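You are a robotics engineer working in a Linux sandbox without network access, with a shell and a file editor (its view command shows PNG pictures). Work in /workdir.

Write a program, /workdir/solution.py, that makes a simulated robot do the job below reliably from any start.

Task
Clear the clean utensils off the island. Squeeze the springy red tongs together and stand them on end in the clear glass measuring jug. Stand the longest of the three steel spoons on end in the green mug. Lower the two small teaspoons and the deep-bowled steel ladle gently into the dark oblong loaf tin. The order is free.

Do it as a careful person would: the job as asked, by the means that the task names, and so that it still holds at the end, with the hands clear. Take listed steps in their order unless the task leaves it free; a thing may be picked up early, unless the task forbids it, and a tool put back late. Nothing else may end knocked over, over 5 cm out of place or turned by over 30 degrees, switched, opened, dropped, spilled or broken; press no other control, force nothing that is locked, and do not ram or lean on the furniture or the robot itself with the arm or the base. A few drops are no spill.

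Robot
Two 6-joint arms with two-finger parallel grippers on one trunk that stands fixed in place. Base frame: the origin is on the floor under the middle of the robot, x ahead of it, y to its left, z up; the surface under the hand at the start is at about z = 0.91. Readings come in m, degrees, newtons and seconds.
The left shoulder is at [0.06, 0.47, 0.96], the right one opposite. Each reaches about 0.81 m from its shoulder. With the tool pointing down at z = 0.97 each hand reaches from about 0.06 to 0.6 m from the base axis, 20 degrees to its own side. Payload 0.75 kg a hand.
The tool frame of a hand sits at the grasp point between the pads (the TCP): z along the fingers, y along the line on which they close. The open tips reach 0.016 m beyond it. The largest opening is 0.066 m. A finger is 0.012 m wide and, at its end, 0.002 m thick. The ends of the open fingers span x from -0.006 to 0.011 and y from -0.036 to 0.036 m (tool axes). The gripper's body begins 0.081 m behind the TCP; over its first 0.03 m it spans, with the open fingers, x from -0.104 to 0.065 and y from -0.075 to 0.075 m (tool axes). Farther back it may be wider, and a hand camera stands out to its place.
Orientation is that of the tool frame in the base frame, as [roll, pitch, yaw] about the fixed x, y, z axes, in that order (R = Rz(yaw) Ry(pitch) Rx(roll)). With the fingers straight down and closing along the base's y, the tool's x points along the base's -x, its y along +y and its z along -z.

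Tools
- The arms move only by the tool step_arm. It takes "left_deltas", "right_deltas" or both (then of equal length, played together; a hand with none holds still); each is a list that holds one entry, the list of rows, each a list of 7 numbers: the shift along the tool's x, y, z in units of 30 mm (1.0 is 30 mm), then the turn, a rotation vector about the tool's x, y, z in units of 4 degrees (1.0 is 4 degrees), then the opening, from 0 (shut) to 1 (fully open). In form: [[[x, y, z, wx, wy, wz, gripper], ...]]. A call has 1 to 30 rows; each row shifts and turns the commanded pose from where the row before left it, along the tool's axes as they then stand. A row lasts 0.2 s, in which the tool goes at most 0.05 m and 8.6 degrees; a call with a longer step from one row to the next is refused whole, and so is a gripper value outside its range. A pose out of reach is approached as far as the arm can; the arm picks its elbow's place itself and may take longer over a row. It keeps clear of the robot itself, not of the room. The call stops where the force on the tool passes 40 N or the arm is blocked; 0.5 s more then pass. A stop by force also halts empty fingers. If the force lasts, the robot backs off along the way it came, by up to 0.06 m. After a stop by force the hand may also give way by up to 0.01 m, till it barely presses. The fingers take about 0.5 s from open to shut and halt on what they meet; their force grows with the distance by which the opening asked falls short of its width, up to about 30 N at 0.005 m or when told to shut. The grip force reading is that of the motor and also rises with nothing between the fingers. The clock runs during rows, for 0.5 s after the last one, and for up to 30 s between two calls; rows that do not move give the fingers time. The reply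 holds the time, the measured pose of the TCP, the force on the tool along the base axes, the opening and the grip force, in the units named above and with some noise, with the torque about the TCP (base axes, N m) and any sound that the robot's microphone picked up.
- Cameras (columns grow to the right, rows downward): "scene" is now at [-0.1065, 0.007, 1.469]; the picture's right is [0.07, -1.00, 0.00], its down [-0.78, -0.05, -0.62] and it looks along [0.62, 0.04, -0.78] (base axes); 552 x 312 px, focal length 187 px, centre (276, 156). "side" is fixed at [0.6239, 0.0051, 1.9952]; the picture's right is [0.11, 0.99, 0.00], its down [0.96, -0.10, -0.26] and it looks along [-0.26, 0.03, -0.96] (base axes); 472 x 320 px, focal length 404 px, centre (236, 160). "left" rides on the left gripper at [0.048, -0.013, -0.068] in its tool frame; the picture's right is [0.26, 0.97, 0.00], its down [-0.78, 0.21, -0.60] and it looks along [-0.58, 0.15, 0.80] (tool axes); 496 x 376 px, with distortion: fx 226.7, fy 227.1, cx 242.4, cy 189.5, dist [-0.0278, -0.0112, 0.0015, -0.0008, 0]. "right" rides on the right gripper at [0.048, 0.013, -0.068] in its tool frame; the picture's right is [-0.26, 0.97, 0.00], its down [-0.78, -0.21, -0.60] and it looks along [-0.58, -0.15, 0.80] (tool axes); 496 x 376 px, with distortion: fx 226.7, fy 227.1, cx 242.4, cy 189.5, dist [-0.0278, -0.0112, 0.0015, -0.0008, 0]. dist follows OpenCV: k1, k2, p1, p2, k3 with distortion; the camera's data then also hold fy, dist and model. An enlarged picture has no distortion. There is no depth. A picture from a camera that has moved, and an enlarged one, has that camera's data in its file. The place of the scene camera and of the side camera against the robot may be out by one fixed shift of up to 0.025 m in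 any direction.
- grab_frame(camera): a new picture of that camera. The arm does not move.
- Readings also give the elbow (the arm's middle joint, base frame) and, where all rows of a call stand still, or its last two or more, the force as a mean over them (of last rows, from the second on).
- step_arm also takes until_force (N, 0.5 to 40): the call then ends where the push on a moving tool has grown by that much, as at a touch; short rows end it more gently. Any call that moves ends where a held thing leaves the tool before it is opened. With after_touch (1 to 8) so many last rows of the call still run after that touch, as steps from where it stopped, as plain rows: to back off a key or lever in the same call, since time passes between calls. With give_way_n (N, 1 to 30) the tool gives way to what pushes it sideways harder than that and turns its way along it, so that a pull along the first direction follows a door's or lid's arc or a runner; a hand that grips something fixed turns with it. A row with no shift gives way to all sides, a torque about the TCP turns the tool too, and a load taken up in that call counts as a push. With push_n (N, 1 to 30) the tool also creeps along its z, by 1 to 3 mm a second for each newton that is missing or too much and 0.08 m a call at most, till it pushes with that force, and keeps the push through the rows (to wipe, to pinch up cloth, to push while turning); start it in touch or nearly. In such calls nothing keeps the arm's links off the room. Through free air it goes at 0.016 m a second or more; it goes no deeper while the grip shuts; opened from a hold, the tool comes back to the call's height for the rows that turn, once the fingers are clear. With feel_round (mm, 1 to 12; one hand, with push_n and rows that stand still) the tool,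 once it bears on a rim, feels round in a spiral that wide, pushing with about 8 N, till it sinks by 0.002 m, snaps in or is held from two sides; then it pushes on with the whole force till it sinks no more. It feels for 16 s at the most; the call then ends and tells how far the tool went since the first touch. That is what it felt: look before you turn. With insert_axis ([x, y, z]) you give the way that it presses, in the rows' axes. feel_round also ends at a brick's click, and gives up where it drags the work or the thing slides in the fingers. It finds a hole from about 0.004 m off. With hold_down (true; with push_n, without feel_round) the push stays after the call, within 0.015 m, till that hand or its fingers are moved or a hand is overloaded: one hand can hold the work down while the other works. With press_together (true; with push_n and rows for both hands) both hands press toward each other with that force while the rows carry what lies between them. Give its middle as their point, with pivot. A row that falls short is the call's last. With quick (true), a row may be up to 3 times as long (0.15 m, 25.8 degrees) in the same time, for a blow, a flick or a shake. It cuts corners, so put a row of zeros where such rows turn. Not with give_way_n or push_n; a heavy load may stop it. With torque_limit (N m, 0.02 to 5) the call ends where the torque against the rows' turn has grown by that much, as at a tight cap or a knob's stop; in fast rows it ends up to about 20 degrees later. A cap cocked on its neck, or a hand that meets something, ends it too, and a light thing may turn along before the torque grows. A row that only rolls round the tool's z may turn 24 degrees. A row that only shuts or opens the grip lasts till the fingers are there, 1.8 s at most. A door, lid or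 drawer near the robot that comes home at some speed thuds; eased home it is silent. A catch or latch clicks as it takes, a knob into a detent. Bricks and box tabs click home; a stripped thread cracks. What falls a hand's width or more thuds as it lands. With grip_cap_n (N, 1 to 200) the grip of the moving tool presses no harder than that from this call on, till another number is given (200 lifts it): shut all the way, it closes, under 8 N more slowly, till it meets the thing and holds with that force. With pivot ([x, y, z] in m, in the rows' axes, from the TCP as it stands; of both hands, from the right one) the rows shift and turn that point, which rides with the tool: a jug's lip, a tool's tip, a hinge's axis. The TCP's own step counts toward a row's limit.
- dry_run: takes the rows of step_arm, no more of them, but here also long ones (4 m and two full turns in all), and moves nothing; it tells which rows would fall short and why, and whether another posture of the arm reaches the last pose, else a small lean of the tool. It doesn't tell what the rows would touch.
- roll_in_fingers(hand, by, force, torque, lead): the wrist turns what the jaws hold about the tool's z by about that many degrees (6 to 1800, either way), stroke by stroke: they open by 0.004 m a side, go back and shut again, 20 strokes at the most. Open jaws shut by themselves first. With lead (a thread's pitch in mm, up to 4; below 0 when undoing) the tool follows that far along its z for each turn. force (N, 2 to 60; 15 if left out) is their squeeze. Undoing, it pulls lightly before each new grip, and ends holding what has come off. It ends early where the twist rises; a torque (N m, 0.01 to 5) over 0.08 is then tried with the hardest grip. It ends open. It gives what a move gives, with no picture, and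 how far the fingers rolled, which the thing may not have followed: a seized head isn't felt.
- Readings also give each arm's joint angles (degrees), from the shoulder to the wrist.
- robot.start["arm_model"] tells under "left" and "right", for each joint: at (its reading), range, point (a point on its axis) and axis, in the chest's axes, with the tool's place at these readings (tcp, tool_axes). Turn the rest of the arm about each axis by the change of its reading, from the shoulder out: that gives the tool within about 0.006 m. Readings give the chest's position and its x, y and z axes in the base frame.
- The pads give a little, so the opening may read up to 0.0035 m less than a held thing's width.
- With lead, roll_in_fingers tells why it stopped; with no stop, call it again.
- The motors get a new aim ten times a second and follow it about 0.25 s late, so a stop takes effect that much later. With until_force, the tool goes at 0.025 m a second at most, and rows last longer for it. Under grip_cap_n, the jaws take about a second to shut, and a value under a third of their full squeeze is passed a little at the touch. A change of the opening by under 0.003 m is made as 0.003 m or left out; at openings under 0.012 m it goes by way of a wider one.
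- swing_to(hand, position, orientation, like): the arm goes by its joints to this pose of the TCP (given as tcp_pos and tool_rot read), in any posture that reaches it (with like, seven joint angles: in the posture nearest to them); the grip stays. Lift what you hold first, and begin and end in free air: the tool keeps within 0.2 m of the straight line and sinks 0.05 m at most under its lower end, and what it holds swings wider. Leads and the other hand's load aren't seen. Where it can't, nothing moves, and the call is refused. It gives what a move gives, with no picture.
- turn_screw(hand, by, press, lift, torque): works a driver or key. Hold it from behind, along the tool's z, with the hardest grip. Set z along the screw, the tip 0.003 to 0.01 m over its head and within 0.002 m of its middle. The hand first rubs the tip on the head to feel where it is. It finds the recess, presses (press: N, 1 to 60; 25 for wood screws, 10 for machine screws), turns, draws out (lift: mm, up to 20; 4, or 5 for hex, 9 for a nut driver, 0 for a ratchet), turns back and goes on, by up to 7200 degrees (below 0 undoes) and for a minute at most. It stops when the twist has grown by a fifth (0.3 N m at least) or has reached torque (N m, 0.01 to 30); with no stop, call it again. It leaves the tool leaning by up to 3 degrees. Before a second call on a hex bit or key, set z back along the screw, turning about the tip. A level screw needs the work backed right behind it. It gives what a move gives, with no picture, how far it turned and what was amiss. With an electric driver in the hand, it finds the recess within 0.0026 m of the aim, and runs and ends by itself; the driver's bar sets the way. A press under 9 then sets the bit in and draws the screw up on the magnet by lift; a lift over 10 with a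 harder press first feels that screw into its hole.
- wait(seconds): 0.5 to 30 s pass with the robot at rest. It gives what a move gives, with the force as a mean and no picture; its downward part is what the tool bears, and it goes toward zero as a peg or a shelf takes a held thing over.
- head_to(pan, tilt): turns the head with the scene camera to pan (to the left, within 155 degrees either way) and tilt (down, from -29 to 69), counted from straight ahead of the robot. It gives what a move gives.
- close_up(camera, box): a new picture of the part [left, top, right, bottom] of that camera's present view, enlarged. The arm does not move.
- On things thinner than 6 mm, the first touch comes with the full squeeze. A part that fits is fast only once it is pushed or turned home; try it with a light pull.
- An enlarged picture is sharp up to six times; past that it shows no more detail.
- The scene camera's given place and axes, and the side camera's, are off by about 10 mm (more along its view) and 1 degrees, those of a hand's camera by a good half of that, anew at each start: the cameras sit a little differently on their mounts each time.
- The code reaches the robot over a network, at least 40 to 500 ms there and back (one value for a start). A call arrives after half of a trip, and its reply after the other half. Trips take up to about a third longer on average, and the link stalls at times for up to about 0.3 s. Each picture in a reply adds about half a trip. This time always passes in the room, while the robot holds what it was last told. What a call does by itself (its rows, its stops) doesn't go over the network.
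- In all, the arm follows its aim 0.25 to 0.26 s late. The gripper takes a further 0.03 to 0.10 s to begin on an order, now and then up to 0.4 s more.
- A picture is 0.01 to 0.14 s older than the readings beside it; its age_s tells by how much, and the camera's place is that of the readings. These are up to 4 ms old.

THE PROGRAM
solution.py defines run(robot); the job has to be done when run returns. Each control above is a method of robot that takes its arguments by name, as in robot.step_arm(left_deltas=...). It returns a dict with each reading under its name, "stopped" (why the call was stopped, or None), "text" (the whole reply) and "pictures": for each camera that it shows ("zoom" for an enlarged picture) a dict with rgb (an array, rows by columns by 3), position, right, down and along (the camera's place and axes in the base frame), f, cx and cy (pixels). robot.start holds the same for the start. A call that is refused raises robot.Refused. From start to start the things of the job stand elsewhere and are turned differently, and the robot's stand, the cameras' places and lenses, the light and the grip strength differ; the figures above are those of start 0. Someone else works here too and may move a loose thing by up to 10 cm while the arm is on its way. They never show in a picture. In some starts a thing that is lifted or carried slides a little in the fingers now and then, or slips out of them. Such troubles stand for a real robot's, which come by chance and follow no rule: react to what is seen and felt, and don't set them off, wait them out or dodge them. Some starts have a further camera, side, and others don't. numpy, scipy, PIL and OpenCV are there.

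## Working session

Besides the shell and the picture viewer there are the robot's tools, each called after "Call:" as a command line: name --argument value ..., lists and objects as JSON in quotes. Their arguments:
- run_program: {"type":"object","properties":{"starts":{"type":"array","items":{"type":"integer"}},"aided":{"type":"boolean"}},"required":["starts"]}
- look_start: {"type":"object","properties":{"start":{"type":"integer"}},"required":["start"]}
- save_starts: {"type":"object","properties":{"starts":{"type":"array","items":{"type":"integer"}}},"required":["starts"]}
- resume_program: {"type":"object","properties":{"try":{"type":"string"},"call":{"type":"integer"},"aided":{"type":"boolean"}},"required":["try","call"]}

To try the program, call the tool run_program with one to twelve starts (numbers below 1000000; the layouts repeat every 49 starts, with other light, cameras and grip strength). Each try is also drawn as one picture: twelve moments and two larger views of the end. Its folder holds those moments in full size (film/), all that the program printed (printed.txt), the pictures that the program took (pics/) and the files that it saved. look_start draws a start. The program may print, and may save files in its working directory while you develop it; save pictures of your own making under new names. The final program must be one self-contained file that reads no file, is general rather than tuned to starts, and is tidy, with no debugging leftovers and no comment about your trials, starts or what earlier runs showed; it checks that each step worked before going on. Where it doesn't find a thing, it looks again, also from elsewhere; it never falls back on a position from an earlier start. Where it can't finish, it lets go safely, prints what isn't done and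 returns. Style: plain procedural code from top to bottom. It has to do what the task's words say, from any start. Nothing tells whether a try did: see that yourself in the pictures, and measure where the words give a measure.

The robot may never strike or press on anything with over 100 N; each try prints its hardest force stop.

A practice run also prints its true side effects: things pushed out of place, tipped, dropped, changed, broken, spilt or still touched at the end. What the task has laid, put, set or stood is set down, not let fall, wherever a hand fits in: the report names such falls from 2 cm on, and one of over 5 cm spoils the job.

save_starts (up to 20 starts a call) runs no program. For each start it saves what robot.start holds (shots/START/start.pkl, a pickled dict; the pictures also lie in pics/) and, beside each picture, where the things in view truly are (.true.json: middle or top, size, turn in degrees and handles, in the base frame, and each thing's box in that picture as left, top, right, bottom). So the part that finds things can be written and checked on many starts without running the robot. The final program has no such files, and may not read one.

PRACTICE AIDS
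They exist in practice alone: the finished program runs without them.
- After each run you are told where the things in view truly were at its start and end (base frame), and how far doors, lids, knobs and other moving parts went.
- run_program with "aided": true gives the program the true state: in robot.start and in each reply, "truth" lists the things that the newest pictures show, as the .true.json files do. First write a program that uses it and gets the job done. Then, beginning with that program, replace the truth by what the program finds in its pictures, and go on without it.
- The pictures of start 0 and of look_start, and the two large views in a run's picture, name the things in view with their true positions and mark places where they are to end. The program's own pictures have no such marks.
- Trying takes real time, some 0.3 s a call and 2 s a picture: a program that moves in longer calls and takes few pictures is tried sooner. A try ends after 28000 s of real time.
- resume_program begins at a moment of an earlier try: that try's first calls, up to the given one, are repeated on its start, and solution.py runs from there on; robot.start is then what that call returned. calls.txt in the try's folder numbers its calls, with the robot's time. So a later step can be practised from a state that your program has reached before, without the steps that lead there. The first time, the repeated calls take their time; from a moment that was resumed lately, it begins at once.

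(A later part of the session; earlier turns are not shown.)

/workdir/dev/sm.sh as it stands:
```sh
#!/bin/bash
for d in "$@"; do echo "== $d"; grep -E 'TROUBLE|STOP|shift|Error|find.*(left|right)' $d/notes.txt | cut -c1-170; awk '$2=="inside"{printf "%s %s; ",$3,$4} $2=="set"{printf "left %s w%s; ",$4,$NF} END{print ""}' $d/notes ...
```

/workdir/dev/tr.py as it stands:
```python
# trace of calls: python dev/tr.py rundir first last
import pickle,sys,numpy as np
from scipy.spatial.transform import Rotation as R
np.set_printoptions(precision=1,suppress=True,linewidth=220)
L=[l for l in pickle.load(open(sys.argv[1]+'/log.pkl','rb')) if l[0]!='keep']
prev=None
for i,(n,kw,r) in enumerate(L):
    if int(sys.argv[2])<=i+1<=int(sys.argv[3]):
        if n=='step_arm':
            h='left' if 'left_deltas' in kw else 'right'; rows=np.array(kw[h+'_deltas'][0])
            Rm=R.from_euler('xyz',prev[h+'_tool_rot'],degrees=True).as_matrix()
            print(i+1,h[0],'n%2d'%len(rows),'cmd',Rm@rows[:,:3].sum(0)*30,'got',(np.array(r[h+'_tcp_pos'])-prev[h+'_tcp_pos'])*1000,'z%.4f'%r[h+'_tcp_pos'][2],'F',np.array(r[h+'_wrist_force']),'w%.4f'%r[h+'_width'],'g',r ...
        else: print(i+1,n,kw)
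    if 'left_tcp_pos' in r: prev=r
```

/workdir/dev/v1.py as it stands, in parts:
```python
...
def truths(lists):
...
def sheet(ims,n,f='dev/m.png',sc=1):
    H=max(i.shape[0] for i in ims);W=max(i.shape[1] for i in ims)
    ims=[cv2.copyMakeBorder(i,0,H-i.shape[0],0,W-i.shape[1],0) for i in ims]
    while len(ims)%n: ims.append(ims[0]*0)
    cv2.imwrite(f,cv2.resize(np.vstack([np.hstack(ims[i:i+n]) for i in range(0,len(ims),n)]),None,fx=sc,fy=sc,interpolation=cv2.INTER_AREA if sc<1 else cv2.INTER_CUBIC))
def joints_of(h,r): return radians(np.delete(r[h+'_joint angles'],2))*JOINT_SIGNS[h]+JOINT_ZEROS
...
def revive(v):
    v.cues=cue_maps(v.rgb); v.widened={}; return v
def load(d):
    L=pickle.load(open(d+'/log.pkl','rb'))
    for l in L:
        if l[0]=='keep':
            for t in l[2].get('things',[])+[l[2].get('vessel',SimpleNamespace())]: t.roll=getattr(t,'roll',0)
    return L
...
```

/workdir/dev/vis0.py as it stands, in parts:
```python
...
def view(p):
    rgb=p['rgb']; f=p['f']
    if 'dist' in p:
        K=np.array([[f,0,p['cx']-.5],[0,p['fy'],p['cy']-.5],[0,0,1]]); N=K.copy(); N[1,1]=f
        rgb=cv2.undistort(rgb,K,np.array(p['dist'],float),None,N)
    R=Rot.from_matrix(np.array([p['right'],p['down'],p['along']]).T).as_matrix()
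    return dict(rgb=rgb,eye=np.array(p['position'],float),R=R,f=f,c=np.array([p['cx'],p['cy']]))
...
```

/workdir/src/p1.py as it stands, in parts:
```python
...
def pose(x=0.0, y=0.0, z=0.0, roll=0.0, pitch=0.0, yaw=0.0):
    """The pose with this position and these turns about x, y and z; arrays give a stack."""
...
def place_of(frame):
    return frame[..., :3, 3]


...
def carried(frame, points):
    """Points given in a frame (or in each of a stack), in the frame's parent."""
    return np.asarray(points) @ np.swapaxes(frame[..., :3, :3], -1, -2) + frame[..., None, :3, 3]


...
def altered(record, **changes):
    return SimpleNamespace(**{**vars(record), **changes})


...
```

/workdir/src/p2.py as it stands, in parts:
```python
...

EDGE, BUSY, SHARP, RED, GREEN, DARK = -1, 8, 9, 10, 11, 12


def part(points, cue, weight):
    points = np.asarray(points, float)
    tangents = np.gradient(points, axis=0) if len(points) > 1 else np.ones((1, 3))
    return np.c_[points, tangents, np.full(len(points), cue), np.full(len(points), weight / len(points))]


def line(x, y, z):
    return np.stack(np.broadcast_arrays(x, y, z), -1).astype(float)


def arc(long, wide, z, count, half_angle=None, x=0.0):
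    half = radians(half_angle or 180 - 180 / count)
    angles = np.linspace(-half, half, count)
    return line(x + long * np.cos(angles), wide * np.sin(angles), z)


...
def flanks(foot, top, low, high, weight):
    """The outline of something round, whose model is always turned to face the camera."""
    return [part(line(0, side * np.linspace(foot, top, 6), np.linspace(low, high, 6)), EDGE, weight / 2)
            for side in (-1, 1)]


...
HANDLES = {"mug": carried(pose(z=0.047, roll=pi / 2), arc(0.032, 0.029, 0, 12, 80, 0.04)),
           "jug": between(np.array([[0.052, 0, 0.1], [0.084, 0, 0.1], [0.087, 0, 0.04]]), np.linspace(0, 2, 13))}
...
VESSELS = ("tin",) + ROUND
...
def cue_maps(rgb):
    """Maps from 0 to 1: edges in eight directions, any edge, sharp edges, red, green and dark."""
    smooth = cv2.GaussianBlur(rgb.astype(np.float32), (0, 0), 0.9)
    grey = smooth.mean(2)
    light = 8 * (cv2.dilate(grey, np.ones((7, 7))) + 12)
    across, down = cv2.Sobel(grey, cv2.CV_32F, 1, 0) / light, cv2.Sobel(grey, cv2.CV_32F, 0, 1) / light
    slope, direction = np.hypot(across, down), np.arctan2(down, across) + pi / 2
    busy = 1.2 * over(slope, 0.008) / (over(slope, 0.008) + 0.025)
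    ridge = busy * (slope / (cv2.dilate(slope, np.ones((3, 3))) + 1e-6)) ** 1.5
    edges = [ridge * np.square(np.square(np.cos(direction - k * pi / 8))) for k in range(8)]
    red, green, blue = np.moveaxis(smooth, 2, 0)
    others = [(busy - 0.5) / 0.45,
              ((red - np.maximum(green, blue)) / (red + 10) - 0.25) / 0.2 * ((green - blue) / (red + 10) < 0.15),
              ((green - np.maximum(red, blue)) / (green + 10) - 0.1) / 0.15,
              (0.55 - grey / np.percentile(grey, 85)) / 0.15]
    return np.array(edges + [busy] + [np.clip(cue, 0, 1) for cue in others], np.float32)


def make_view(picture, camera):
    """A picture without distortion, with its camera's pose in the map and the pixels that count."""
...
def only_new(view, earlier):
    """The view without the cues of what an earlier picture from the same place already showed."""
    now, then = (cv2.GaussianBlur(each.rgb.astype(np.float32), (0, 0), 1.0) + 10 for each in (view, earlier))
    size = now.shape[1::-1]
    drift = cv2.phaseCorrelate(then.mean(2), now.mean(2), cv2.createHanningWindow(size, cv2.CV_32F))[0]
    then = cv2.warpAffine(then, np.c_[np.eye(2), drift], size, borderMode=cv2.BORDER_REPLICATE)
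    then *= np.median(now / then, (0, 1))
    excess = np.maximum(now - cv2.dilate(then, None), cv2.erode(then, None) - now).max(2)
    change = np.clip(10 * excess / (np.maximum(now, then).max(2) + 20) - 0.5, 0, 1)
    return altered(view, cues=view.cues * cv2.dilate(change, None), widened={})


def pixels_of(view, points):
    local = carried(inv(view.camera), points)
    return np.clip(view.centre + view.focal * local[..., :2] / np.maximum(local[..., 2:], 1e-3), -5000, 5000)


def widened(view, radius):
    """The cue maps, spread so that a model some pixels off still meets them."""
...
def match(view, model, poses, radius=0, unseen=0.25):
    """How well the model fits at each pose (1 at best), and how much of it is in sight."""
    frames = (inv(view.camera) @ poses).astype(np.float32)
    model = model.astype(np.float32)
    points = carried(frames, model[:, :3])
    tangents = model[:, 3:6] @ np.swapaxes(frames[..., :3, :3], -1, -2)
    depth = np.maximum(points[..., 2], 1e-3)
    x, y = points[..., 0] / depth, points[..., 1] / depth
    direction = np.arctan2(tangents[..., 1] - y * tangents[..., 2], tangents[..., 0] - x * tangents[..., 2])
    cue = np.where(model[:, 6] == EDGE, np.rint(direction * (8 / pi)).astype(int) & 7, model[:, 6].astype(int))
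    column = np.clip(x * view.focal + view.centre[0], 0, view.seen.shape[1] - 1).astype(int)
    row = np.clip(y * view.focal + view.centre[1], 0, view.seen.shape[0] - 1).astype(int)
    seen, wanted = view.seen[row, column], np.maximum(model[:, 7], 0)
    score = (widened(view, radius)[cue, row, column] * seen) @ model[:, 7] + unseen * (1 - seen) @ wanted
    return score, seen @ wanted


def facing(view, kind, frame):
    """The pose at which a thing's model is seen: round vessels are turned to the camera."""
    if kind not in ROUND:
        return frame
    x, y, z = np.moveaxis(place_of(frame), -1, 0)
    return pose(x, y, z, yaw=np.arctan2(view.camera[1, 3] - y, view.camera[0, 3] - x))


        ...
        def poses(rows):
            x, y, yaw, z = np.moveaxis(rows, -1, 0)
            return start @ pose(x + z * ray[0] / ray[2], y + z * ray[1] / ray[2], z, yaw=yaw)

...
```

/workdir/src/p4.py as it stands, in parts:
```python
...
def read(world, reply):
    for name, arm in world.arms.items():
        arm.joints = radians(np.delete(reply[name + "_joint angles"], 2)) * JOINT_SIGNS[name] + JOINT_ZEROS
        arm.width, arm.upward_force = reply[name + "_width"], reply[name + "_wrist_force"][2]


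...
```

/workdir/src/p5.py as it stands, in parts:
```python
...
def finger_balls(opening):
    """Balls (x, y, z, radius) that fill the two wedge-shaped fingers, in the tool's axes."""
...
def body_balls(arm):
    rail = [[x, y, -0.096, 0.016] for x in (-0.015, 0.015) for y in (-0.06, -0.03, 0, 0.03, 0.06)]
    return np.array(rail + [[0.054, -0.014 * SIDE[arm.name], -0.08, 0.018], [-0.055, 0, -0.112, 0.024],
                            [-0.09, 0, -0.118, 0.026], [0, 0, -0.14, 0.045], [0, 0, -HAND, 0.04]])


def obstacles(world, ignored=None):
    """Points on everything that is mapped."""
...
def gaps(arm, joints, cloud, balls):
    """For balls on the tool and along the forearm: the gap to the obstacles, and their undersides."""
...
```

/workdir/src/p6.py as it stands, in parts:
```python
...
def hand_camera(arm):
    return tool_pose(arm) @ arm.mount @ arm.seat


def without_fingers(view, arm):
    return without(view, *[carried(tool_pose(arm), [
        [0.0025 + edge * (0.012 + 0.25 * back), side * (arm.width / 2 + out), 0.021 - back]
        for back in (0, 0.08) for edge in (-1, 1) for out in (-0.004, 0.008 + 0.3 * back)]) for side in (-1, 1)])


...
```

View /workdir/dev/m.png

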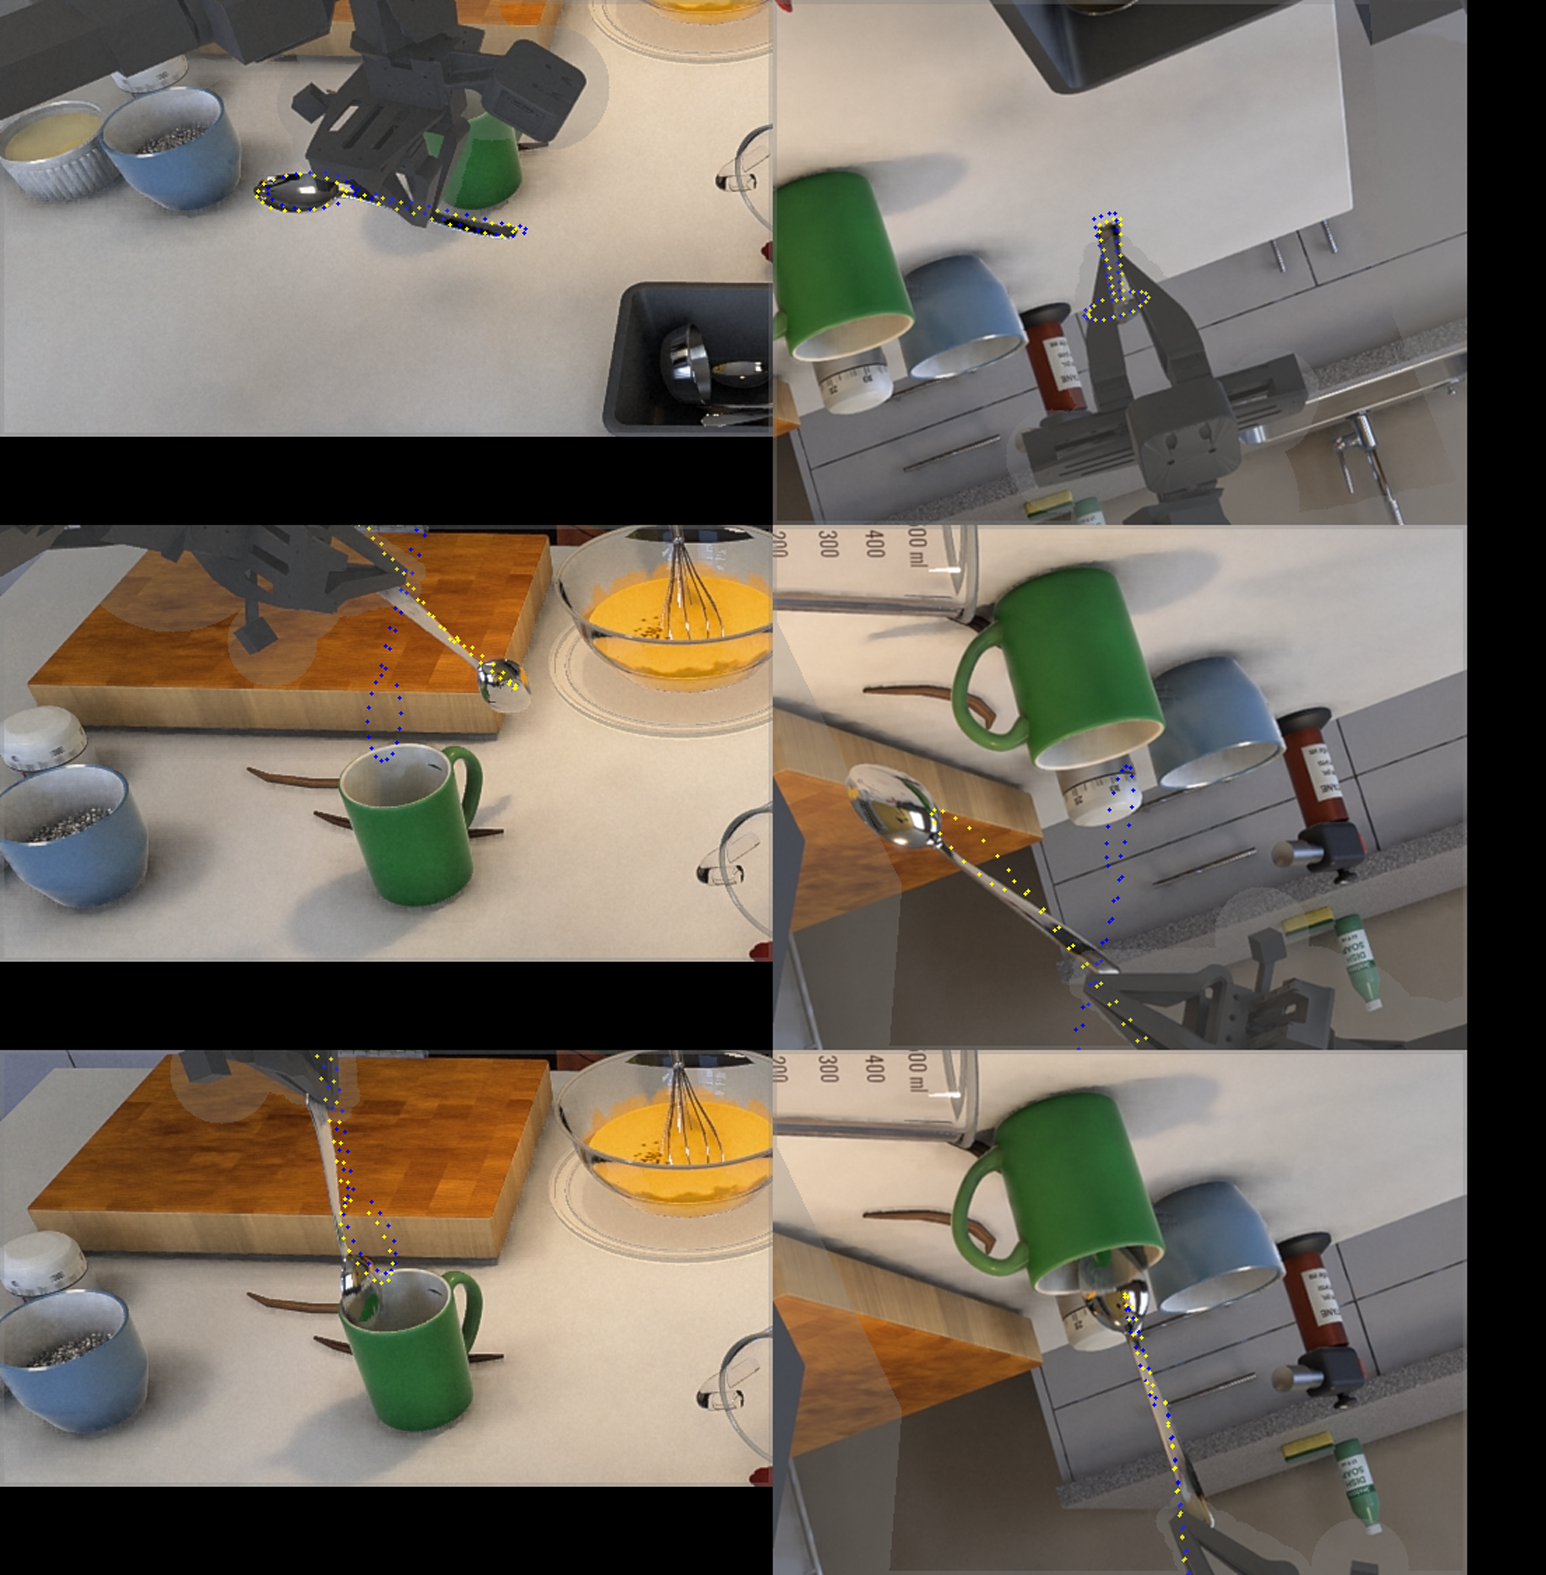

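```bash
cd /workdir; export OMP_NUM_THREADS=1; cat > dev/c67.py <<'E'
exec(open('dev/v1.py').read())
L=load('runs/011_start67'); C=[l for l in L if l[0]!='keep']
things=[l[2]['things'] for l in L if l[0]=='keep' and l[1]=='map'][0]
arm=[l[2]['arm'] for l in L if l[0]=='keep' and l[1]=='arm'][0]
for t in things: print(t.kind,place_of(t.pose)*1000,degrees(np.arctan2(t.pose[1,0],t.pose[0,0])))
world=SimpleNamespace(things=[t for t in things if t.kind in VESSELS])
cloud=obstacles(world)
a,b=joints_of('left',C[107][2]),joints_of('left',C[109][2])
for s in np.linspace(0,1,11):
    j=a+(b-a)*s; balls=np.vstack([finger_balls(max(0.039,0.066-0.1*s)),body_balls(arm)])
    g,u=gaps(arm,j,cloud,balls); print(round(s,1),g.min()*1000,g.argmin(),u[g.argmin()]*1000)
E
python dev/c67.py; python dev/tr.py runs/011_start67 166 174; dev/sm.sh runs/011_start{54,59,61,70}; cat dev/fake.py
```

```text
tin [301.  -19.2 910. ] 89.2877154469598
mug [557.7 264.5 910. ] -30.549267799776654
tongs [ 421.7 -131.9  910. ] 89.66941116035788
jug [587.3 -23.2 910. ] -162.329560679866
ladle [ 514.5 -228.5  910. ] 58.443592865410004
spoon [393.1 270.4 910. ] 78.76320615295232
teaspoon [270.7 198.5 910. ] 114.1828153317989
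teaspoon [538.  135.6 910. ] -1.5301022368701522
0.0 19.74562464888037 2 [ 581.4   24.5 1047.6]
0.1 8.235854111977357 2 [ 577.2   28.7 1037.1]
0.2 2.2552191865215545 2 [ 572.7   33.2 1026.9]
0.3 6.3009476217797395 7 [ 571.7   37.8 1030.5]
0.4 6.378440190883025 7 [ 566.8   37.5 1022. ]
0.5 7.888977283853776 11 [ 555.6   37.6 1022.6]
0.6 10.547893806385474 15 [ 544.5   37.4 1024.3]
0.7 12.552902024011857 15 [ 539.9   37.  1016.6]
0.8 15.367893057814092 19 [ 529.6   36.2 1019. ]
0.9 18.454198897590445 19 [ 525.2   35.9 1011.7]
1.0 23.048475005721908 19 [ 520.7   35.6 1004.5]
166 r n 5 cmd [ -3.5   2.2 -31. ] got [ -2.7   1.6 -30.2] z0.9472 F [2.4 4.9 5.9] w0.0122 g 33.4 t2.2 {'grip_cap_n': 200} 
167 r n 4 cmd [ 0.   0.  -5.7] got [-0.5  0.1 -6.2] z0.9410 F [3.2 5.6 7.7] w0.0130 g 9.0 t1.9 {'grip_cap_n': 7} 
168 r n 4 cmd [ 0.   0.  -5.7] got [-0.3  0.1 -4.4] z0.9366 F [3.6 6.3 6.3] w0.0130 g 9.1 t2.0 {'grip_cap_n': 7} 
169 r n 4 cmd [ 0.   0.  -5.7] got [ 0.5  0.5 -3.1] z0.9335 F [1.5 3.5 9. ] w0.0130 g 9.1 t1.9 {'grip_cap_n': 7} 
170 r n 4 cmd [ 0.   0.  -5.7] got [ 0.2  0.  -4.6] z0.9289 F [ 0.1 -2.1  8.6] w0.0073 g 31.7 t2.4 {'grip_cap_n': 7} 
171 r n 4 cmd [0. 0. 0.] got [-2.3  0.9 -0.2] z0.9287 F [-3.3 -3.4  8.8] w0.0236 g 0.0 t2.6 {'grip_cap_n': 7} 
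172 r n10 cmd [ -1.7   3.8 114.5] got [ -2.1  -0.4 104.8] z1.0335 F [-12.9 -22.9 -11.6] w0.0238 g 0.1 t3.1 {'grip_cap_n': 7} 
173 r n 1 cmd [0. 0. 0.] got [0.1 0.  0.4] z1.0339 F [-10.5 -18.6 -10.2] w0.0657 g 0.1 t1.5 {'grip_cap_n': 7} 
174 grab_frame {'camera': 'right'}
== runs/011_start54
102 STOP stopped in row 6 (left hand): the held thing left the tool; the commanded pose is now the measured one
102 TROUBLE the left arm was stopped in row 6 (left hand): the held thing left the tool; the commanded pose is now the measured one
left 0.0087 w0.0059; teaspoon 0.67; left 0.0063 w0.0056; teaspoon 0.62; left 0.0186 w0.0123; ladle 0.76; left 0.0004 w0.0091; spoon 0.44; left 0.0123 w0.0119; tongs 0.91; 
== runs/011_start59
193 shift tongs [ 0.436 -0.199  0.91 ] [ 0.496 -0.219  0.91 ] 0.2 ('right', 0, 1, array([ 0.005, -0.005, -0.001,  0.   ]))
left 0.0084 w0.0061; teaspoon 0.71; left 0.0101 w0.0061; teaspoon 0.64; left 0.0222 w0.0129; ladle 0.45; left 0.001 w0.0091; spoon 0.47; left 0.0085 w0.0114; tongs 0.87; 
== runs/011_start61
195 shift tongs [ 0.438 -0.133  0.91 ] [0.458 0.067 0.91 ] 6.7 ('right', 0, -1, array([-0.011, -0.382,  0.005, -0.008]))
left 0.0117 w0.0059; teaspoon 0.65; left 0.0084 w0.0059; teaspoon 0.65; left 0.019 w0.0126; ladle 0.73; left 0.0055 w0.0088; spoon 0.64; left 0.011 w0.0119; tongs 0.89; 
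== runs/011_start70
167 TROUBLE the spoon is not where it was
left 0.006 w0.0068; teaspoon 0.65; left 0.01 w0.0058; teaspoon 0.55; left 0.0154 w0.0129; ladle 0.51; left 0.0055 w0.0082; spoon 0.71; left 0.0127 w0.0119; tongs 0.93; 
# survey on recorded pictures
exec(open('dev/v1.py').read())
class Fake:
    def __init__(s,L):
        s.start=L[0][2]; s.Z=[l[2]['pictures']['zoom'] for l in L[:22] if l[0]=='close_up' and l[1]['camera']=='scene']; s.base=[l[2]['pictures']['scene'] for l in L if l[0]=='grab_frame' and l[1]['camera']=='scene'][0]
    def close_up(s,camera,box):
        # stitch from the recorded zooms
        b=s.base; k=552/(box[2]-box[0]); p=dict(b,f=b['f']*k,cx=(b['cx']-box[0])*k,cy=(b['cy']-box[1])*k); out=np.zeros((312,552,3),np.uint8)
        for z in sorted([b]+s.Z,key=lambda z:z['f']):
            a=p['f']/z['f']; M=np.array([[a,0,p['cx']-.5-a*(z['cx']-.5)],[0,a,p['cy']-.5-a*(z['cy']-.5)]])
            im=z['rgb'] if a>0.7 else cv2.GaussianBlur(z['rgb'],(0,0),0.35/a)
            m=cv2.warpAffine(np.ones(im.shape[:2],np.float32),M,(552,312))>.999; out[m]=cv2.warpAffine(im,M,(552,312),flags=cv2.INTER_CUBIC,borderMode=cv2.BORDER_REPLICATE)[m]
        p['rgb']=out; return {'pictures':{'zoom':p}}
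def note(*a): N.append(' '.join(str(x).replace('np.float64','').replace('np.float32','') for x in a))
for d in sorted(glob.glob(sys.argv[2]))[int(sys.argv[1])::2]:
    s=int(d.split('start')[1]); L=pickle.load(open(d+'/log.pkl','rb')); T=truths([l[2].get('truth',[]) for l in L[:12] if l[0]!='keep']); N=[]; t0=time.time()
    r=Fake(L); w=SimpleNamespace(robot=r,things=[],head=given_camera(r.base),arms={},last_seen=[]); level_head(w); survey(w)
    A=np.array([place_of(t.pose) for t in w.things]); M=[min([u for u in T if u.kind==t.kind],key=lambda u:norm(place_of(u.pose-t.pose))) for t in w.things]; Bm=np.array([place_of(u.pose) for u in M])
    e=(A-Bm)[:,:2]; a=(Bm-Bm.mean(0))[:,:2]; e-=e.mean(0); th=(a[:,0]*e[:,1]-a[:,1]*e[:,0]).sum()/(a*a).sum(); e-=th*a[:,::-1]*[-1,1]
    print(s,'%.0fs'%(time.time()-t0),'missing',missing(w),'err',norm(e,axis=1)*1000,'yaw',np.array([degrees(step_between(t.pose,u.pose)[1][2]) for t,u in zip(w.things,M) if t.kind!='tin']),'score',np.array([round(t.score*100) for t in w.things]),[t.roll for t in w.things if t.roll])
    if len(sys.argv)>3 and s in eval(sys.argv[3]): print('\n'.join(N))
```

```bash
cd /workdir; export OMP_NUM_THREADS=1; cat > dev/jh.py <<'E'
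exec(open('dev/v1.py').read())
for d in sorted(glob.glob('runs/009*')+glob.glob('runs/01*')):
    try: L=load(d)
    except Exception: continue
    M=[l[2]['things'] for l in L if l[0]=='keep' and l[1]=='map'][0]; T=truths([l[2].get('truth',[]) for l in L[:12] if l[0]!='keep'])
    out=[]
    for k,off in (('mug',0),('jug',180)):
        m=[t for t in M if t.kind==k][0]; t=[t for t in T if t.kind==k][0]
        yaw=lambda t:degrees(np.arctan2(t.pose[1,0],t.pose[0,0]))
        out.append('%s true %4d err %4d'%(k,(yaw(t)+off+180)%360-180,(yaw(m)-yaw(t)-off+180)%360-180))
    print(d,*out)
E
python dev/jh.py; ls shots | wc -l; ls runs/004_start0 runs/005_start3 | head -20
```

```text
runs/009_start0 mug true  138 err    0 jug true   90 err   -6
runs/009_start16 mug true   17 err  -17 jug true   90 err    1
runs/009_start33 mug true   30 err  -30 jug true  102 err   -1
runs/010_start0 mug true  138 err    0 jug true   90 err   -4
runs/010_start15 mug true  151 err    0 jug true   90 err    1
runs/010_start2 mug true -112 err    4 jug true  -87 err   -6
runs/010_start20 mug true  142 err    1 jug true   90 err    1
runs/010_start41 mug true  -99 err    5 jug true -173 err    0
runs/010_start43 mug true   16 err  -16 jug true   90 err    1
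runs/011_start54 mug true  -60 err    3 jug true   90 err    1
runs/011_start59 mug true   95 err   -6 jug true   90 err    4
runs/011_start61 mug true   92 err    0 jug true  179 err    1
runs/011_start67 mug true  -31 err    0 jug true   90 err  107
runs/011_start70 mug true   44 err    1 jug true   90 err   -4
60
runs/004_start0:
calls.txt
film
film.png
log.pkl
pics
printed.txt
solution.py

runs/005_start3:
calls.txt
film
film.png
log.pkl
pics
printed.txt
solution.py
```

```bash
cd /workdir; export OMP_NUM_THREADS=1; cat > dev/jd.py <<'E'
# dataset of jug views
exec(open('dev/v1.py').read())
D=[]
for d in sorted(glob.glob('runs/009*')+glob.glob('runs/01*')):
    try: L=load(d)
    except Exception: continue
    C=[l for l in L if l[0]!='keep']
    K=[l[2] for l in L if l[0]=='keep' and l[1]=='map'][0]; M=K['things']; T=truths([l[2].get('truth',[]) for l in L[:12] if l[0]!='keep'])
    arms={l[2]['arm'].name:l[2]['arm'] for l in L if l[0]=='keep' and l[1]=='arm'}
    n=[int(l.split()[0]) for l in open(d+'/notes.txt') if ' find jug' in l][0]
    views=[make_view(C[n-1][2]['pictures']['zoom'],K['head'])]
    for l in open(d+'/notes.txt'):
        if ' sighting ' in l:
            n,_,h=l.split()[:3]; n=int(n); a=arms[h]
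            r=[c[2] for c in C[:n] if h+'_joint angles' in c[2]][-1]; a.joints=joints_of(h,r); a.width=0.066
            views.append(without_fingers(make_view(C[n-1][2]['pictures'][h],hand_camera(a)),a))
    for v in views: del v.cues
    yaw=lambda t:np.arctan2(t.pose[1,0],t.pose[0,0])
    D.append(dict(run=d,things=M,views=views,jug=yaw([t for t in T if t.kind=='jug'][0])+pi,mug=yaw([t for t in T if t.kind=='mug'][0])))
pickle.dump(D,open('dev/jug.pkl','wb'))
ims=[]
for e in D:
    j=[t for t in e['things'] if t.kind=='jug'][0]; v=e['views'][0]
    c=pixels_of(v,[place_of(j.pose)+[0,0,0.06]])[0].astype(int)
    im=cv2.copyMakeBorder(v.rgb[:,:,::-1],150,150,150,150,0)[c[1]+20:c[1]+280,c[0]:c[0]+300].copy()
    for u in pixels_of(v,carried(pose(*place_of(j.pose),yaw=e['jug']),HANDLES['jug']))-c+[150,130]: cv2.circle(im,(int(u[0]),int(u[1])),1,(0,0,255),-1)
    ims.append(im)
sheet(ims,5,sc=1.1)
E
python dev/jd.py
```

```text
(no output)
```

View /workdir/dev/m.png

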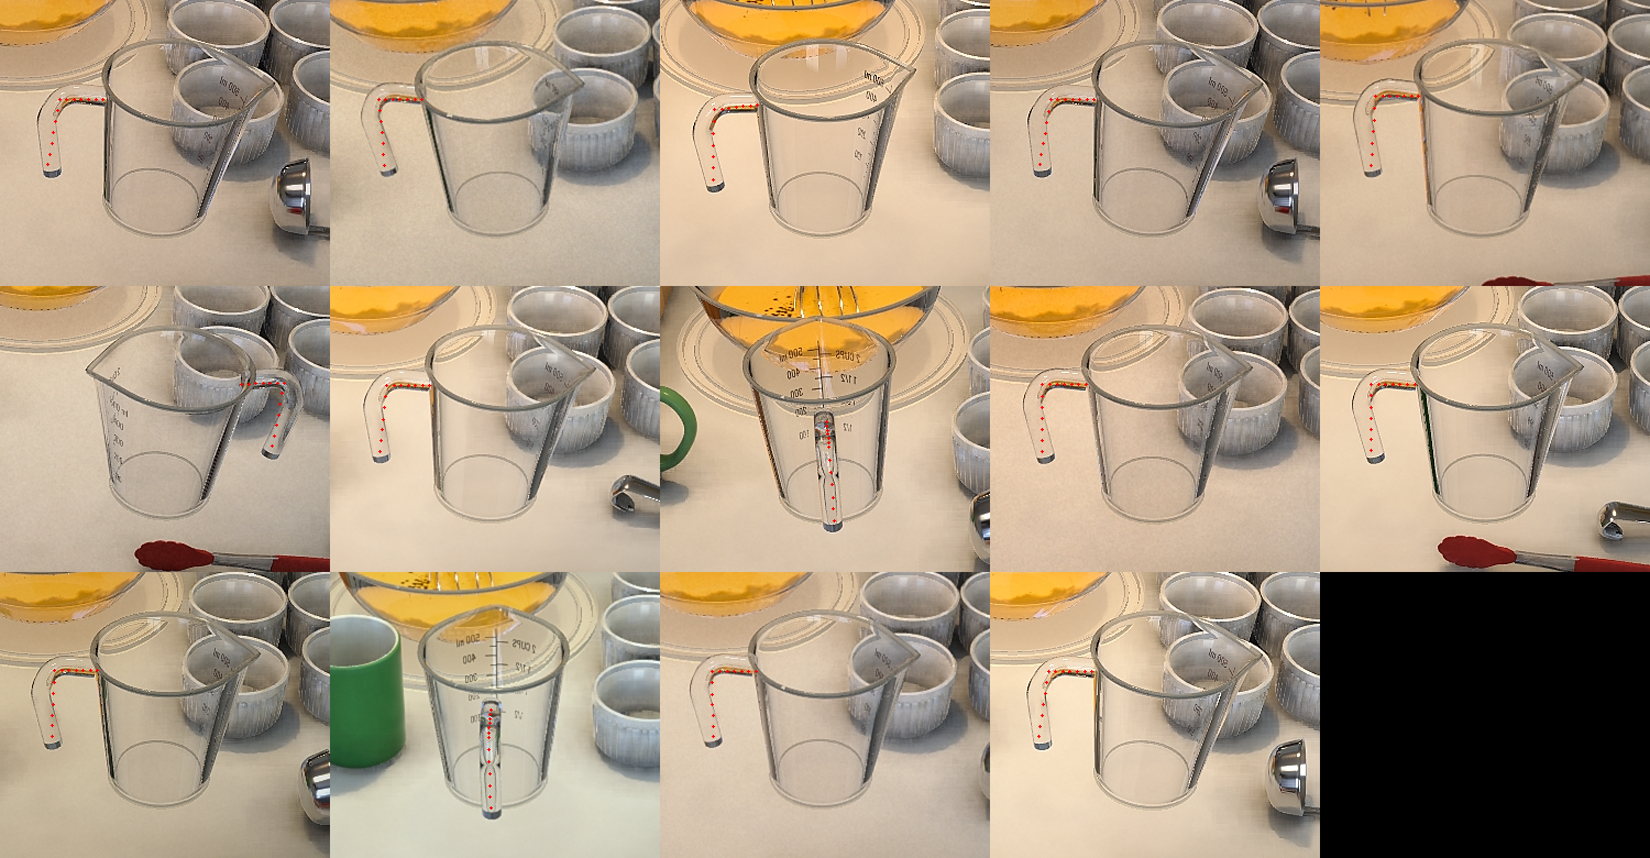

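```bash
cd /workdir; export OMP_NUM_THREADS=1; python - <<'E'
import json,glob
Y={}
for f in glob.glob('shots/*/pics/*.true.json')+glob.glob('shots/*/*.true.json'):
    s=int(f.split('/')[1]); d=json.load(open(f)); d=d if isinstance(d,list) else d.get('things',d)
    for t in d:
        if t['name']=='measuring jug': Y[s%49]=int((t['yaw']+360)%360-180)
print(sorted(Y.items()))
E
cat > dev/je.py <<'E'
exec(open('dev/v1.py').read())
D=pickle.load(open('dev/jug.pkl','rb'))
ims=[]
for e in [D[12],D[5],D[11]]:
    j=[t for t in e['things'] if t.kind=='jug'][0]
    for v in e['views'][1:]:
        c=np.clip(pixels_of(v,[place_of(j.pose)+[0,0,0.06]])[0].astype(int),0,[496,376])
        im=cv2.copyMakeBorder(v.rgb[:,:,::-1],90,90,90,90,0)[c[1]:c[1]+180,c[0]:c[0]+180].copy()
        im=cv2.resize(im,None,fx=1.5,fy=1.5,interpolation=cv2.INTER_CUBIC)
        for u in (pixels_of(v,carried(pose(*place_of(j.pose),yaw=e['jug']),HANDLES['jug'][::3]))-c+90)*1.5: cv2.circle(im,(int(u[0]),int(u[1])),1,(0,0,255),-1)
        ims.append(im)
sheet(ims,6,sc=1)
E
python dev/je.py
```

```text
[(0, 90), (1, -90), (2, -87), (3, 90), (4, 90), (5, 90), (6, 10), (7, 90), (8, 90), (9, 90), (10, 90), (11, -3), (12, 179), (13, 90), (14, -85), (15, 90), (16, 90), (17, -76), (18, 90), (19, -170), (20, 90), (21, 90), (22, 90), (23, 90), (24, 90), (25, 90), (26, 90), (27, 90), (28, 90), (29, 90), (30, 9), (31, -79), (32, 90), (33, 102), (34, 90), (35, 90), (36, 101), (37, 90), (38, 90), (39, -102), (40, 173), (41, -173), (42, 92), (43, 90), (44, 9), (45, 90), (46, -86), (47, 90), (48, 90)]
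```

View /workdir/dev/m.png

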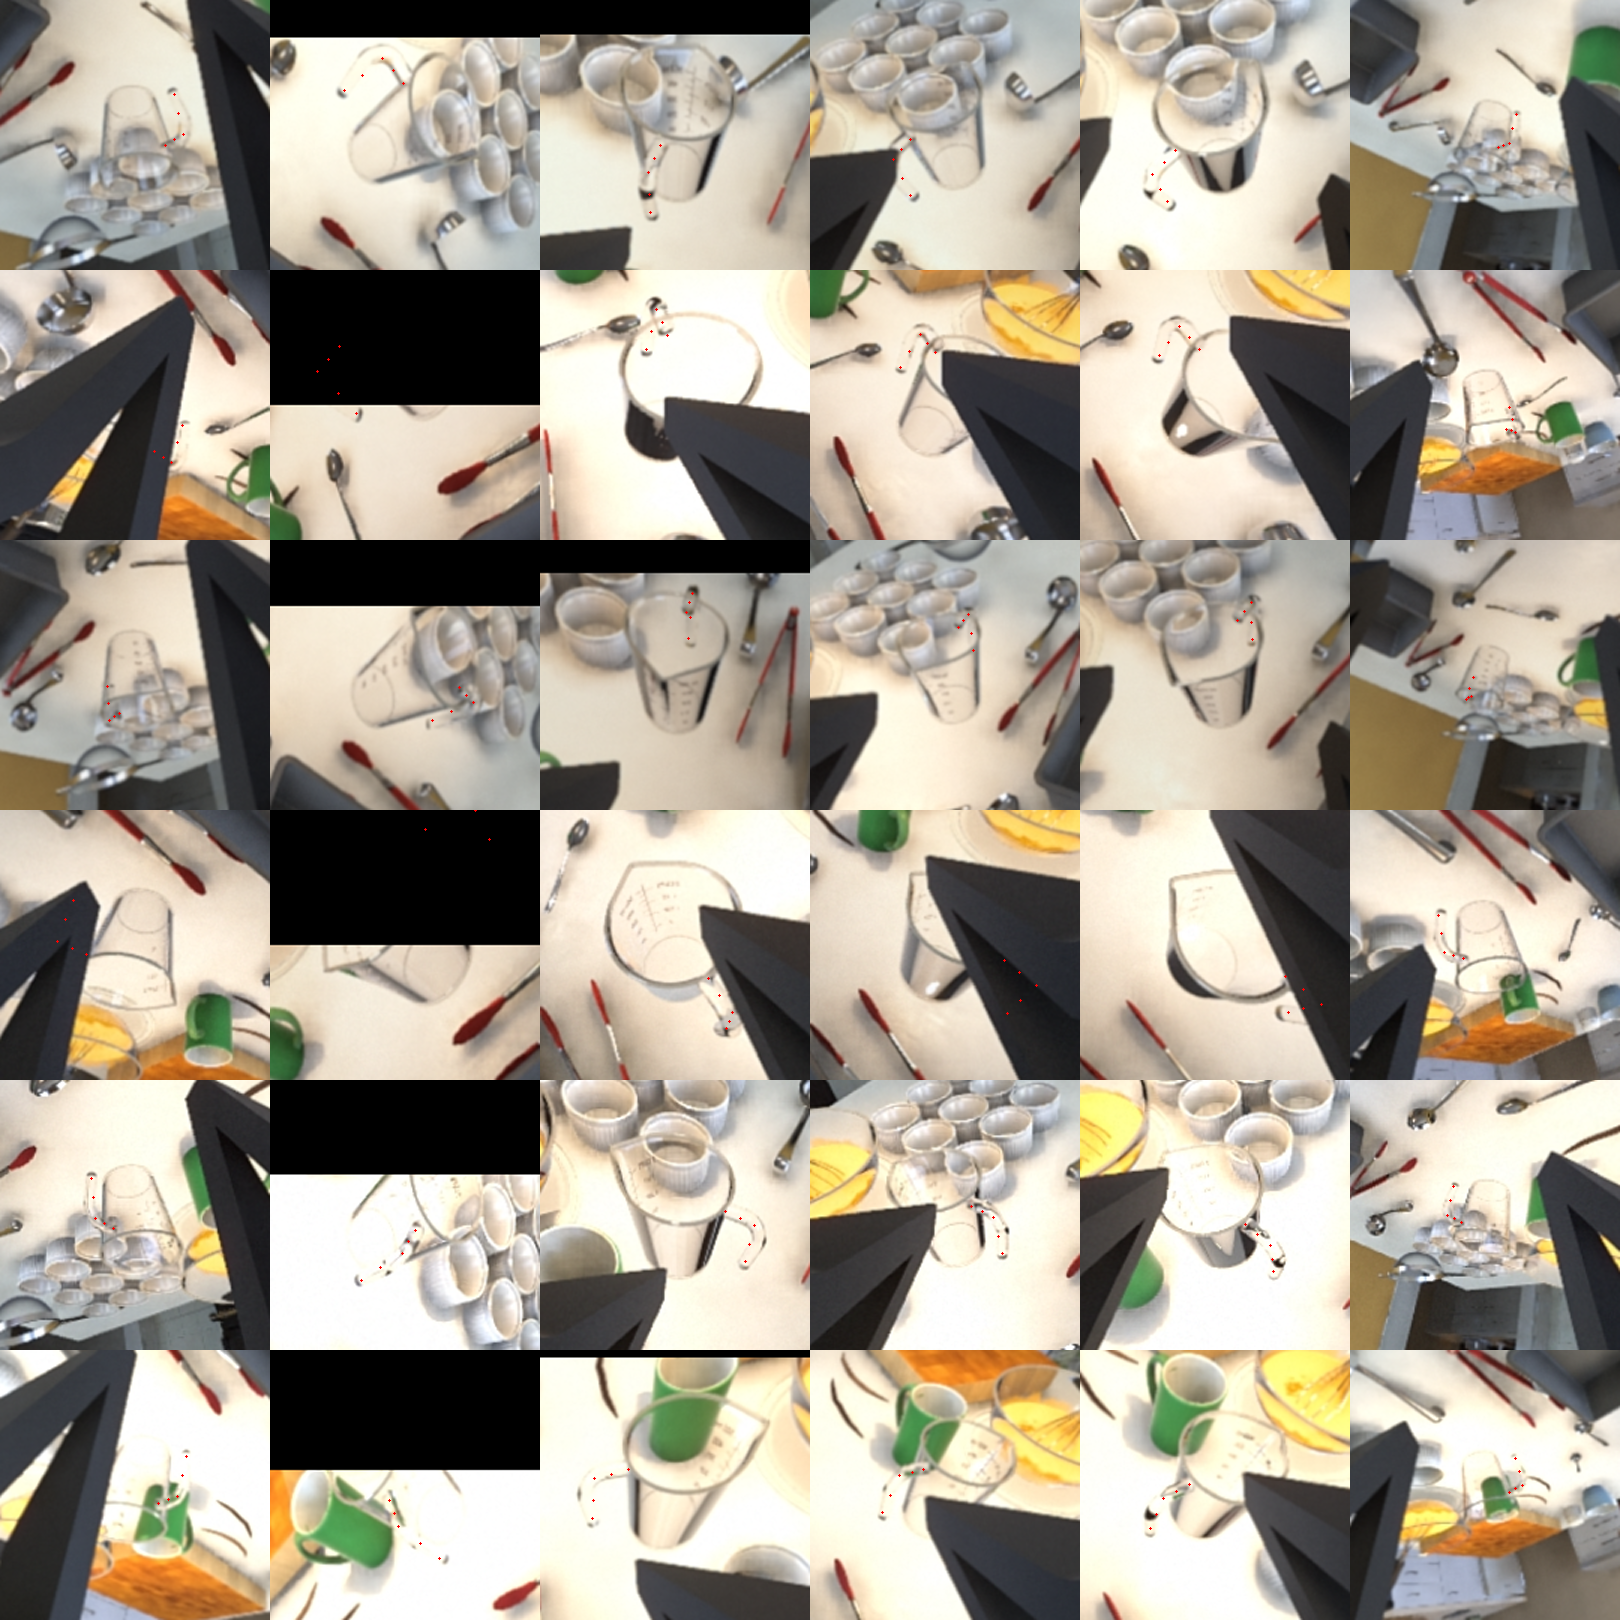

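```bash
cd /workdir; export OMP_NUM_THREADS=1; cat > dev/jf.py <<'E'
exec(open('dev/v1.py').read())
np.set_printoptions(precision=2)
D=pickle.load(open('dev/jug.pkl','rb'))
for e in D:
    e['j']=[t for t in e['things'] if t.kind=='jug'][0]
    for v in e['views']: revive(v)
def at(e,yaws): return pose(*place_of(e['j'].pose),yaw=yaws)
def best(f,grid):
    S=[(np.mean([max(f(e,at(e,e['jug']+radians([-4,-2,0,2,4])),*p)) for e in D]),p) for p in product(*grid)]
    S.sort(reverse=True); print([(round(float(s),2),np.round(np.array(p)*1000,1).tolist()) for s,p in S[:3]])
def upright(e,fr,r,w,rad=0,v=0):
    v=e['views'][v]; return match(v,np.vstack(flanks(w,w,0.045,0.085,1)),facing(v,'jug',fr@pose(r)),rad)[0]
def spout(e,fr,r,z,t,rad=0,v=0):
    v=e['views'][v]; a=t*1000*pi/180
    m=np.vstack([part(np.linspace([-r,0,z],[-0.054*np.cos(a),s*0.054*np.sin(a),0.119],6)[:5],EDGE,0.5) for s in (-1,1)])
    return match(v,m,fr,rad)[0]
def cap(e,fr,r,z,rad=0,v=0):
    v=e['views'][v]; return match(v,part(arc(0.004,0.004,z,6,x=r),BUSY,1),fr,rad)[0]
def bar(e,fr,z,r,rad=0,v=0):
    v=e['views'][v]; return match(v,part(line(np.linspace(0.056,r,6),0,z),EDGE,1),fr,rad)[0]
if __name__=='__main__':
    best(upright,[np.arange(0.084,0.096,0.001),np.arange(0.005,0.009,0.0005)])
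    best(spout,[np.arange(0.06,0.076,0.002),np.arange(0.114,0.124,0.002),[0.025,0.03,0.035,0.04]])
    best(cap,[np.arange(0.082,0.096,0.002),np.arange(0.024,0.044,0.002)])
    best(bar,[np.arange(0.09,0.112,0.002),[0.075,0.08]])
E
python dev/jf.py
```

```text
[(0.24, [92.0, 6.0]), (0.24, [90.0, 6.5]), (0.24, [91.0, 6.5])]
[(0.33, [70.0, 114.0, 40.0]), (0.33, [68.0, 114.0, 40.0]), (0.32, [68.0, 114.0, 35.0])]
[(0.89, [84.0, 32.0]), (0.89, [86.0, 32.0]), (0.88, [86.0, 34.0])]
[(0.63, [94.0, 75.0]), (0.58, [98.0, 75.0]), (0.58, [96.0, 75.0])]
```

```bash
cd /workdir; export OMP_NUM_THREADS=1; cat > dev/jg.py <<'E'
__name__='x'
exec(open('dev/jf.py').read())
Y=radians(np.arange(0,360,3))
F={}
def ring(e,fr,rad,v=0):
    v=e['views'][v]; return match(v,part(arc(-0.054,0.054,0.119,5,14),EDGE,1),fr,rad)[0]
def feats(e,v):
    fr=at(e,e['jug']+Y)
    return np.array([upright(e,fr,0.091,0.0065,1,v),spout(e,fr,0.069,0.114,0.04,1,v),cap(e,fr,0.085,0.032,0,v),bar(e,fr,0.095,0.075,1,v),ring(e,fr,1,v)])
H=np.array([feats(e,0) for e in D]); A=np.array([np.mean([feats(e,v) for v in range(1,len(e['views']))],0) for e in D])
near=abs((Y+pi)%(2*pi)-pi)<radians(14); far=abs((Y+pi)%(2*pi)-pi)>radians(25)
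def marg(S): return S[:,near].max(1)-S[:,far].max(1)
for nm,X in (('head',H),('hand',A)):
    for i in range(5): print(nm,i,marg(X[:,i]*(-1 if i==4 else 1)))
for w in ([1,1,0.5,0.5,-0.5],[1,1,1,1,-1],[1,1,0.5,0.5,0],[0.5,1,0.5,0.5,-1]):
    print(w,'head',marg(np.einsum('f,efy->ey',w,H))); print(w,'hand',marg(np.einsum('f,efy->ey',w,A))); print(w,'both',marg(np.einsum('f,efy->ey',w,H+3*A)))
E
python dev/jg.py
```

```text
bash: 29605 Killed                     python dev/jg.py
```

```bash
cd /workdir; export OMP_NUM_THREADS=1; python - <<'E'
p='src/p2.py'; s=open(p).read()
s=s.replace('''EDGE, BUSY, SHARP, RED, GREEN, DARK = -1, 8, 9, 10, 11, 12
''','''EDGE, BUSY, SHARP, RED, GREEN, DARK = -1, 8, 9, 10, 11, 12
FULL_CUE = 200
''')
s=s.replace('''"""Maps from 0 to 1: edges in eight directions, any edge, sharp edges, red, green and dark."""''','''"""How strongly each pixel shows: edges in eight directions, any edge, sharp edges, red, green, dark."""''')
s=s.replace('''    return np.array(edges + [busy] + [np.clip(cue, 0, 1) for cue in others], np.float32)
''','''    return np.array([np.rint(FULL_CUE * cue) for cue in edges + [busy] + list(np.clip(others, 0, 1))], np.uint8)
''')
s=s.replace('''    return altered(view, cues=view.cues * cv2.dilate(change, None), widened={})''','''    return altered(view, cues=np.rint(view.cues * cv2.dilate(change, None)).astype(np.uint8), widened={})''')
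s=s.replace('''    frames = (inv(view.camera) @ poses).astype(np.float32)
''','''    if poses.ndim == 3 and len(poses) > 500:
        return np.hstack([match(view, model, poses[first:first + 500], radius, unseen)
                          for first in range(0, len(poses), 500)])
    frames = (inv(view.camera) @ poses).astype(np.float32)
''')
s=s.replace('''    score = (widened(view, radius)[cue, row, column] * seen) @ model[:, 7] + unseen * (1 - seen) @ wanted
    return score, seen @ wanted
''','''    score = (widened(view, radius)[cue, row, column] * seen) @ model[:, 7] / FULL_CUE
    return score + unseen * (1 - seen) @ wanted, seen @ wanted
''')
open(p,'w').write(s)
E
python dev/jg.py
```

```text
head 0 [-0.15  0.09  0.19 -0.08  0.09  0.12  0.04  0.1   0.13  0.16  0.03 -0.15 -0.01 -0.04]
head 1 [-0.05 -0.12 -0.16 -0.06  0.01 -0.   -0.14 -0.07 -0.06 -0.1  -0.04 -0.03 -0.01 -0.02]
head 2 [-0.09  0.05 -0.14 -0.01  0.12  0.04 -0.02 -0.05  0.01 -0.09 -0.11 -0.04  0.03 -0.15]
head 3 [0.52 0.25 0.3  0.49 0.25 0.08 0.47 0.02 0.3  0.34 0.27 0.33 0.27 0.43]
head 4 [ 0.21 -0.01 -0.02  0.17 -0.04  0.13  0.03 -0.06  0.15  0.14 -0.02  0.08  0.22  0.08]
hand 0 [-0.06  0.06 -0.02 -0.06  0.02  0.   -0.01 -0.07 -0.03 -0.05 -0.05 -0.09 -0.07 -0.03]
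hand 1 [-0.07  0.02 -0.04 -0.07 -0.07  0.17 -0.08 -0.08 -0.02 -0.01 -0.   -0.09 -0.01 -0.06]
hand 2 [0.38 0.32 0.17 0.41 0.29 0.12 0.28 0.26 0.11 0.22 0.26 0.27 0.18 0.19]
hand 3 [0.1  0.2  0.1  0.08 0.2  0.03 0.1  0.16 0.08 0.12 0.13 0.11 0.09 0.03]
hand 4 [ 0.    0.09  0.02 -0.03  0.01 -0.09  0.05  0.04  0.06  0.02  0.    0.02  0.04  0.03]
[1, 1, 0.5, 0.5, -0.5] head [0.64 0.71 0.59 0.71 0.76 1.04 0.68 0.14 0.62 0.59 0.52 0.33 0.59 0.76]
[1, 1, 0.5, 0.5, -0.5] hand [0.27 0.41 0.18 0.27 0.32 0.47 0.3  0.26 0.15 0.29 0.25 0.24 0.21 0.14]
[1, 1, 0.5, 0.5, -0.5] both [1.53 1.92 1.48 1.55 1.75 2.61 1.63 1.4  1.14 1.31 1.46 1.33 1.21 1.29]
[1, 1, 1, 1, -1] head [1.28 1.26 1.15 1.28 1.25 1.65 1.24 0.02 1.14 1.02 0.95 0.66 1.12 1.3 ]
[1, 1, 1, 1, -1] hand [0.55 0.77 0.41 0.54 0.69 0.71 0.6  0.58 0.32 0.61 0.51 0.54 0.45 0.34]
[1, 1, 1, 1, -1] both [3.21 3.56 2.86 2.95 3.37 3.95 3.28 2.63 2.11 2.65 2.84 2.65 2.52 2.46]
[1, 1, 0.5, 0.5, 0] head [0.39 0.47 0.46 0.45 0.5  0.75 0.44 0.04 0.32 0.3  0.41 0.09 0.32 0.5 ]
[1, 1, 0.5, 0.5, 0] hand [0.21 0.29 0.09 0.23 0.26 0.32 0.22 0.19 0.1  0.2  0.19 0.19 0.13 0.09]
[1, 1, 0.5, 0.5, 0] both [1.06 1.35 1.   1.06 1.42 1.92 1.06 0.93 0.84 0.92 1.07 0.72 0.78 0.9 ]
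[0.5, 1, 0.5, 0.5, -1] head [0.93 0.82 0.63 0.88 0.81 1.28 0.85 0.14 0.81 0.72 0.56 0.56 0.82 0.92]
[0.5, 1, 0.5, 0.5, -1] hand [0.28 0.51 0.27 0.26 0.38 0.53 0.35 0.33 0.21 0.36 0.3  0.29 0.29 0.19]
[0.5, 1, 0.5, 0.5, -1] both [2.14 2.36 1.81 1.94 1.96 3.02 2.08 1.59 1.39 1.76 1.82 1.6  1.72 1.58]
```

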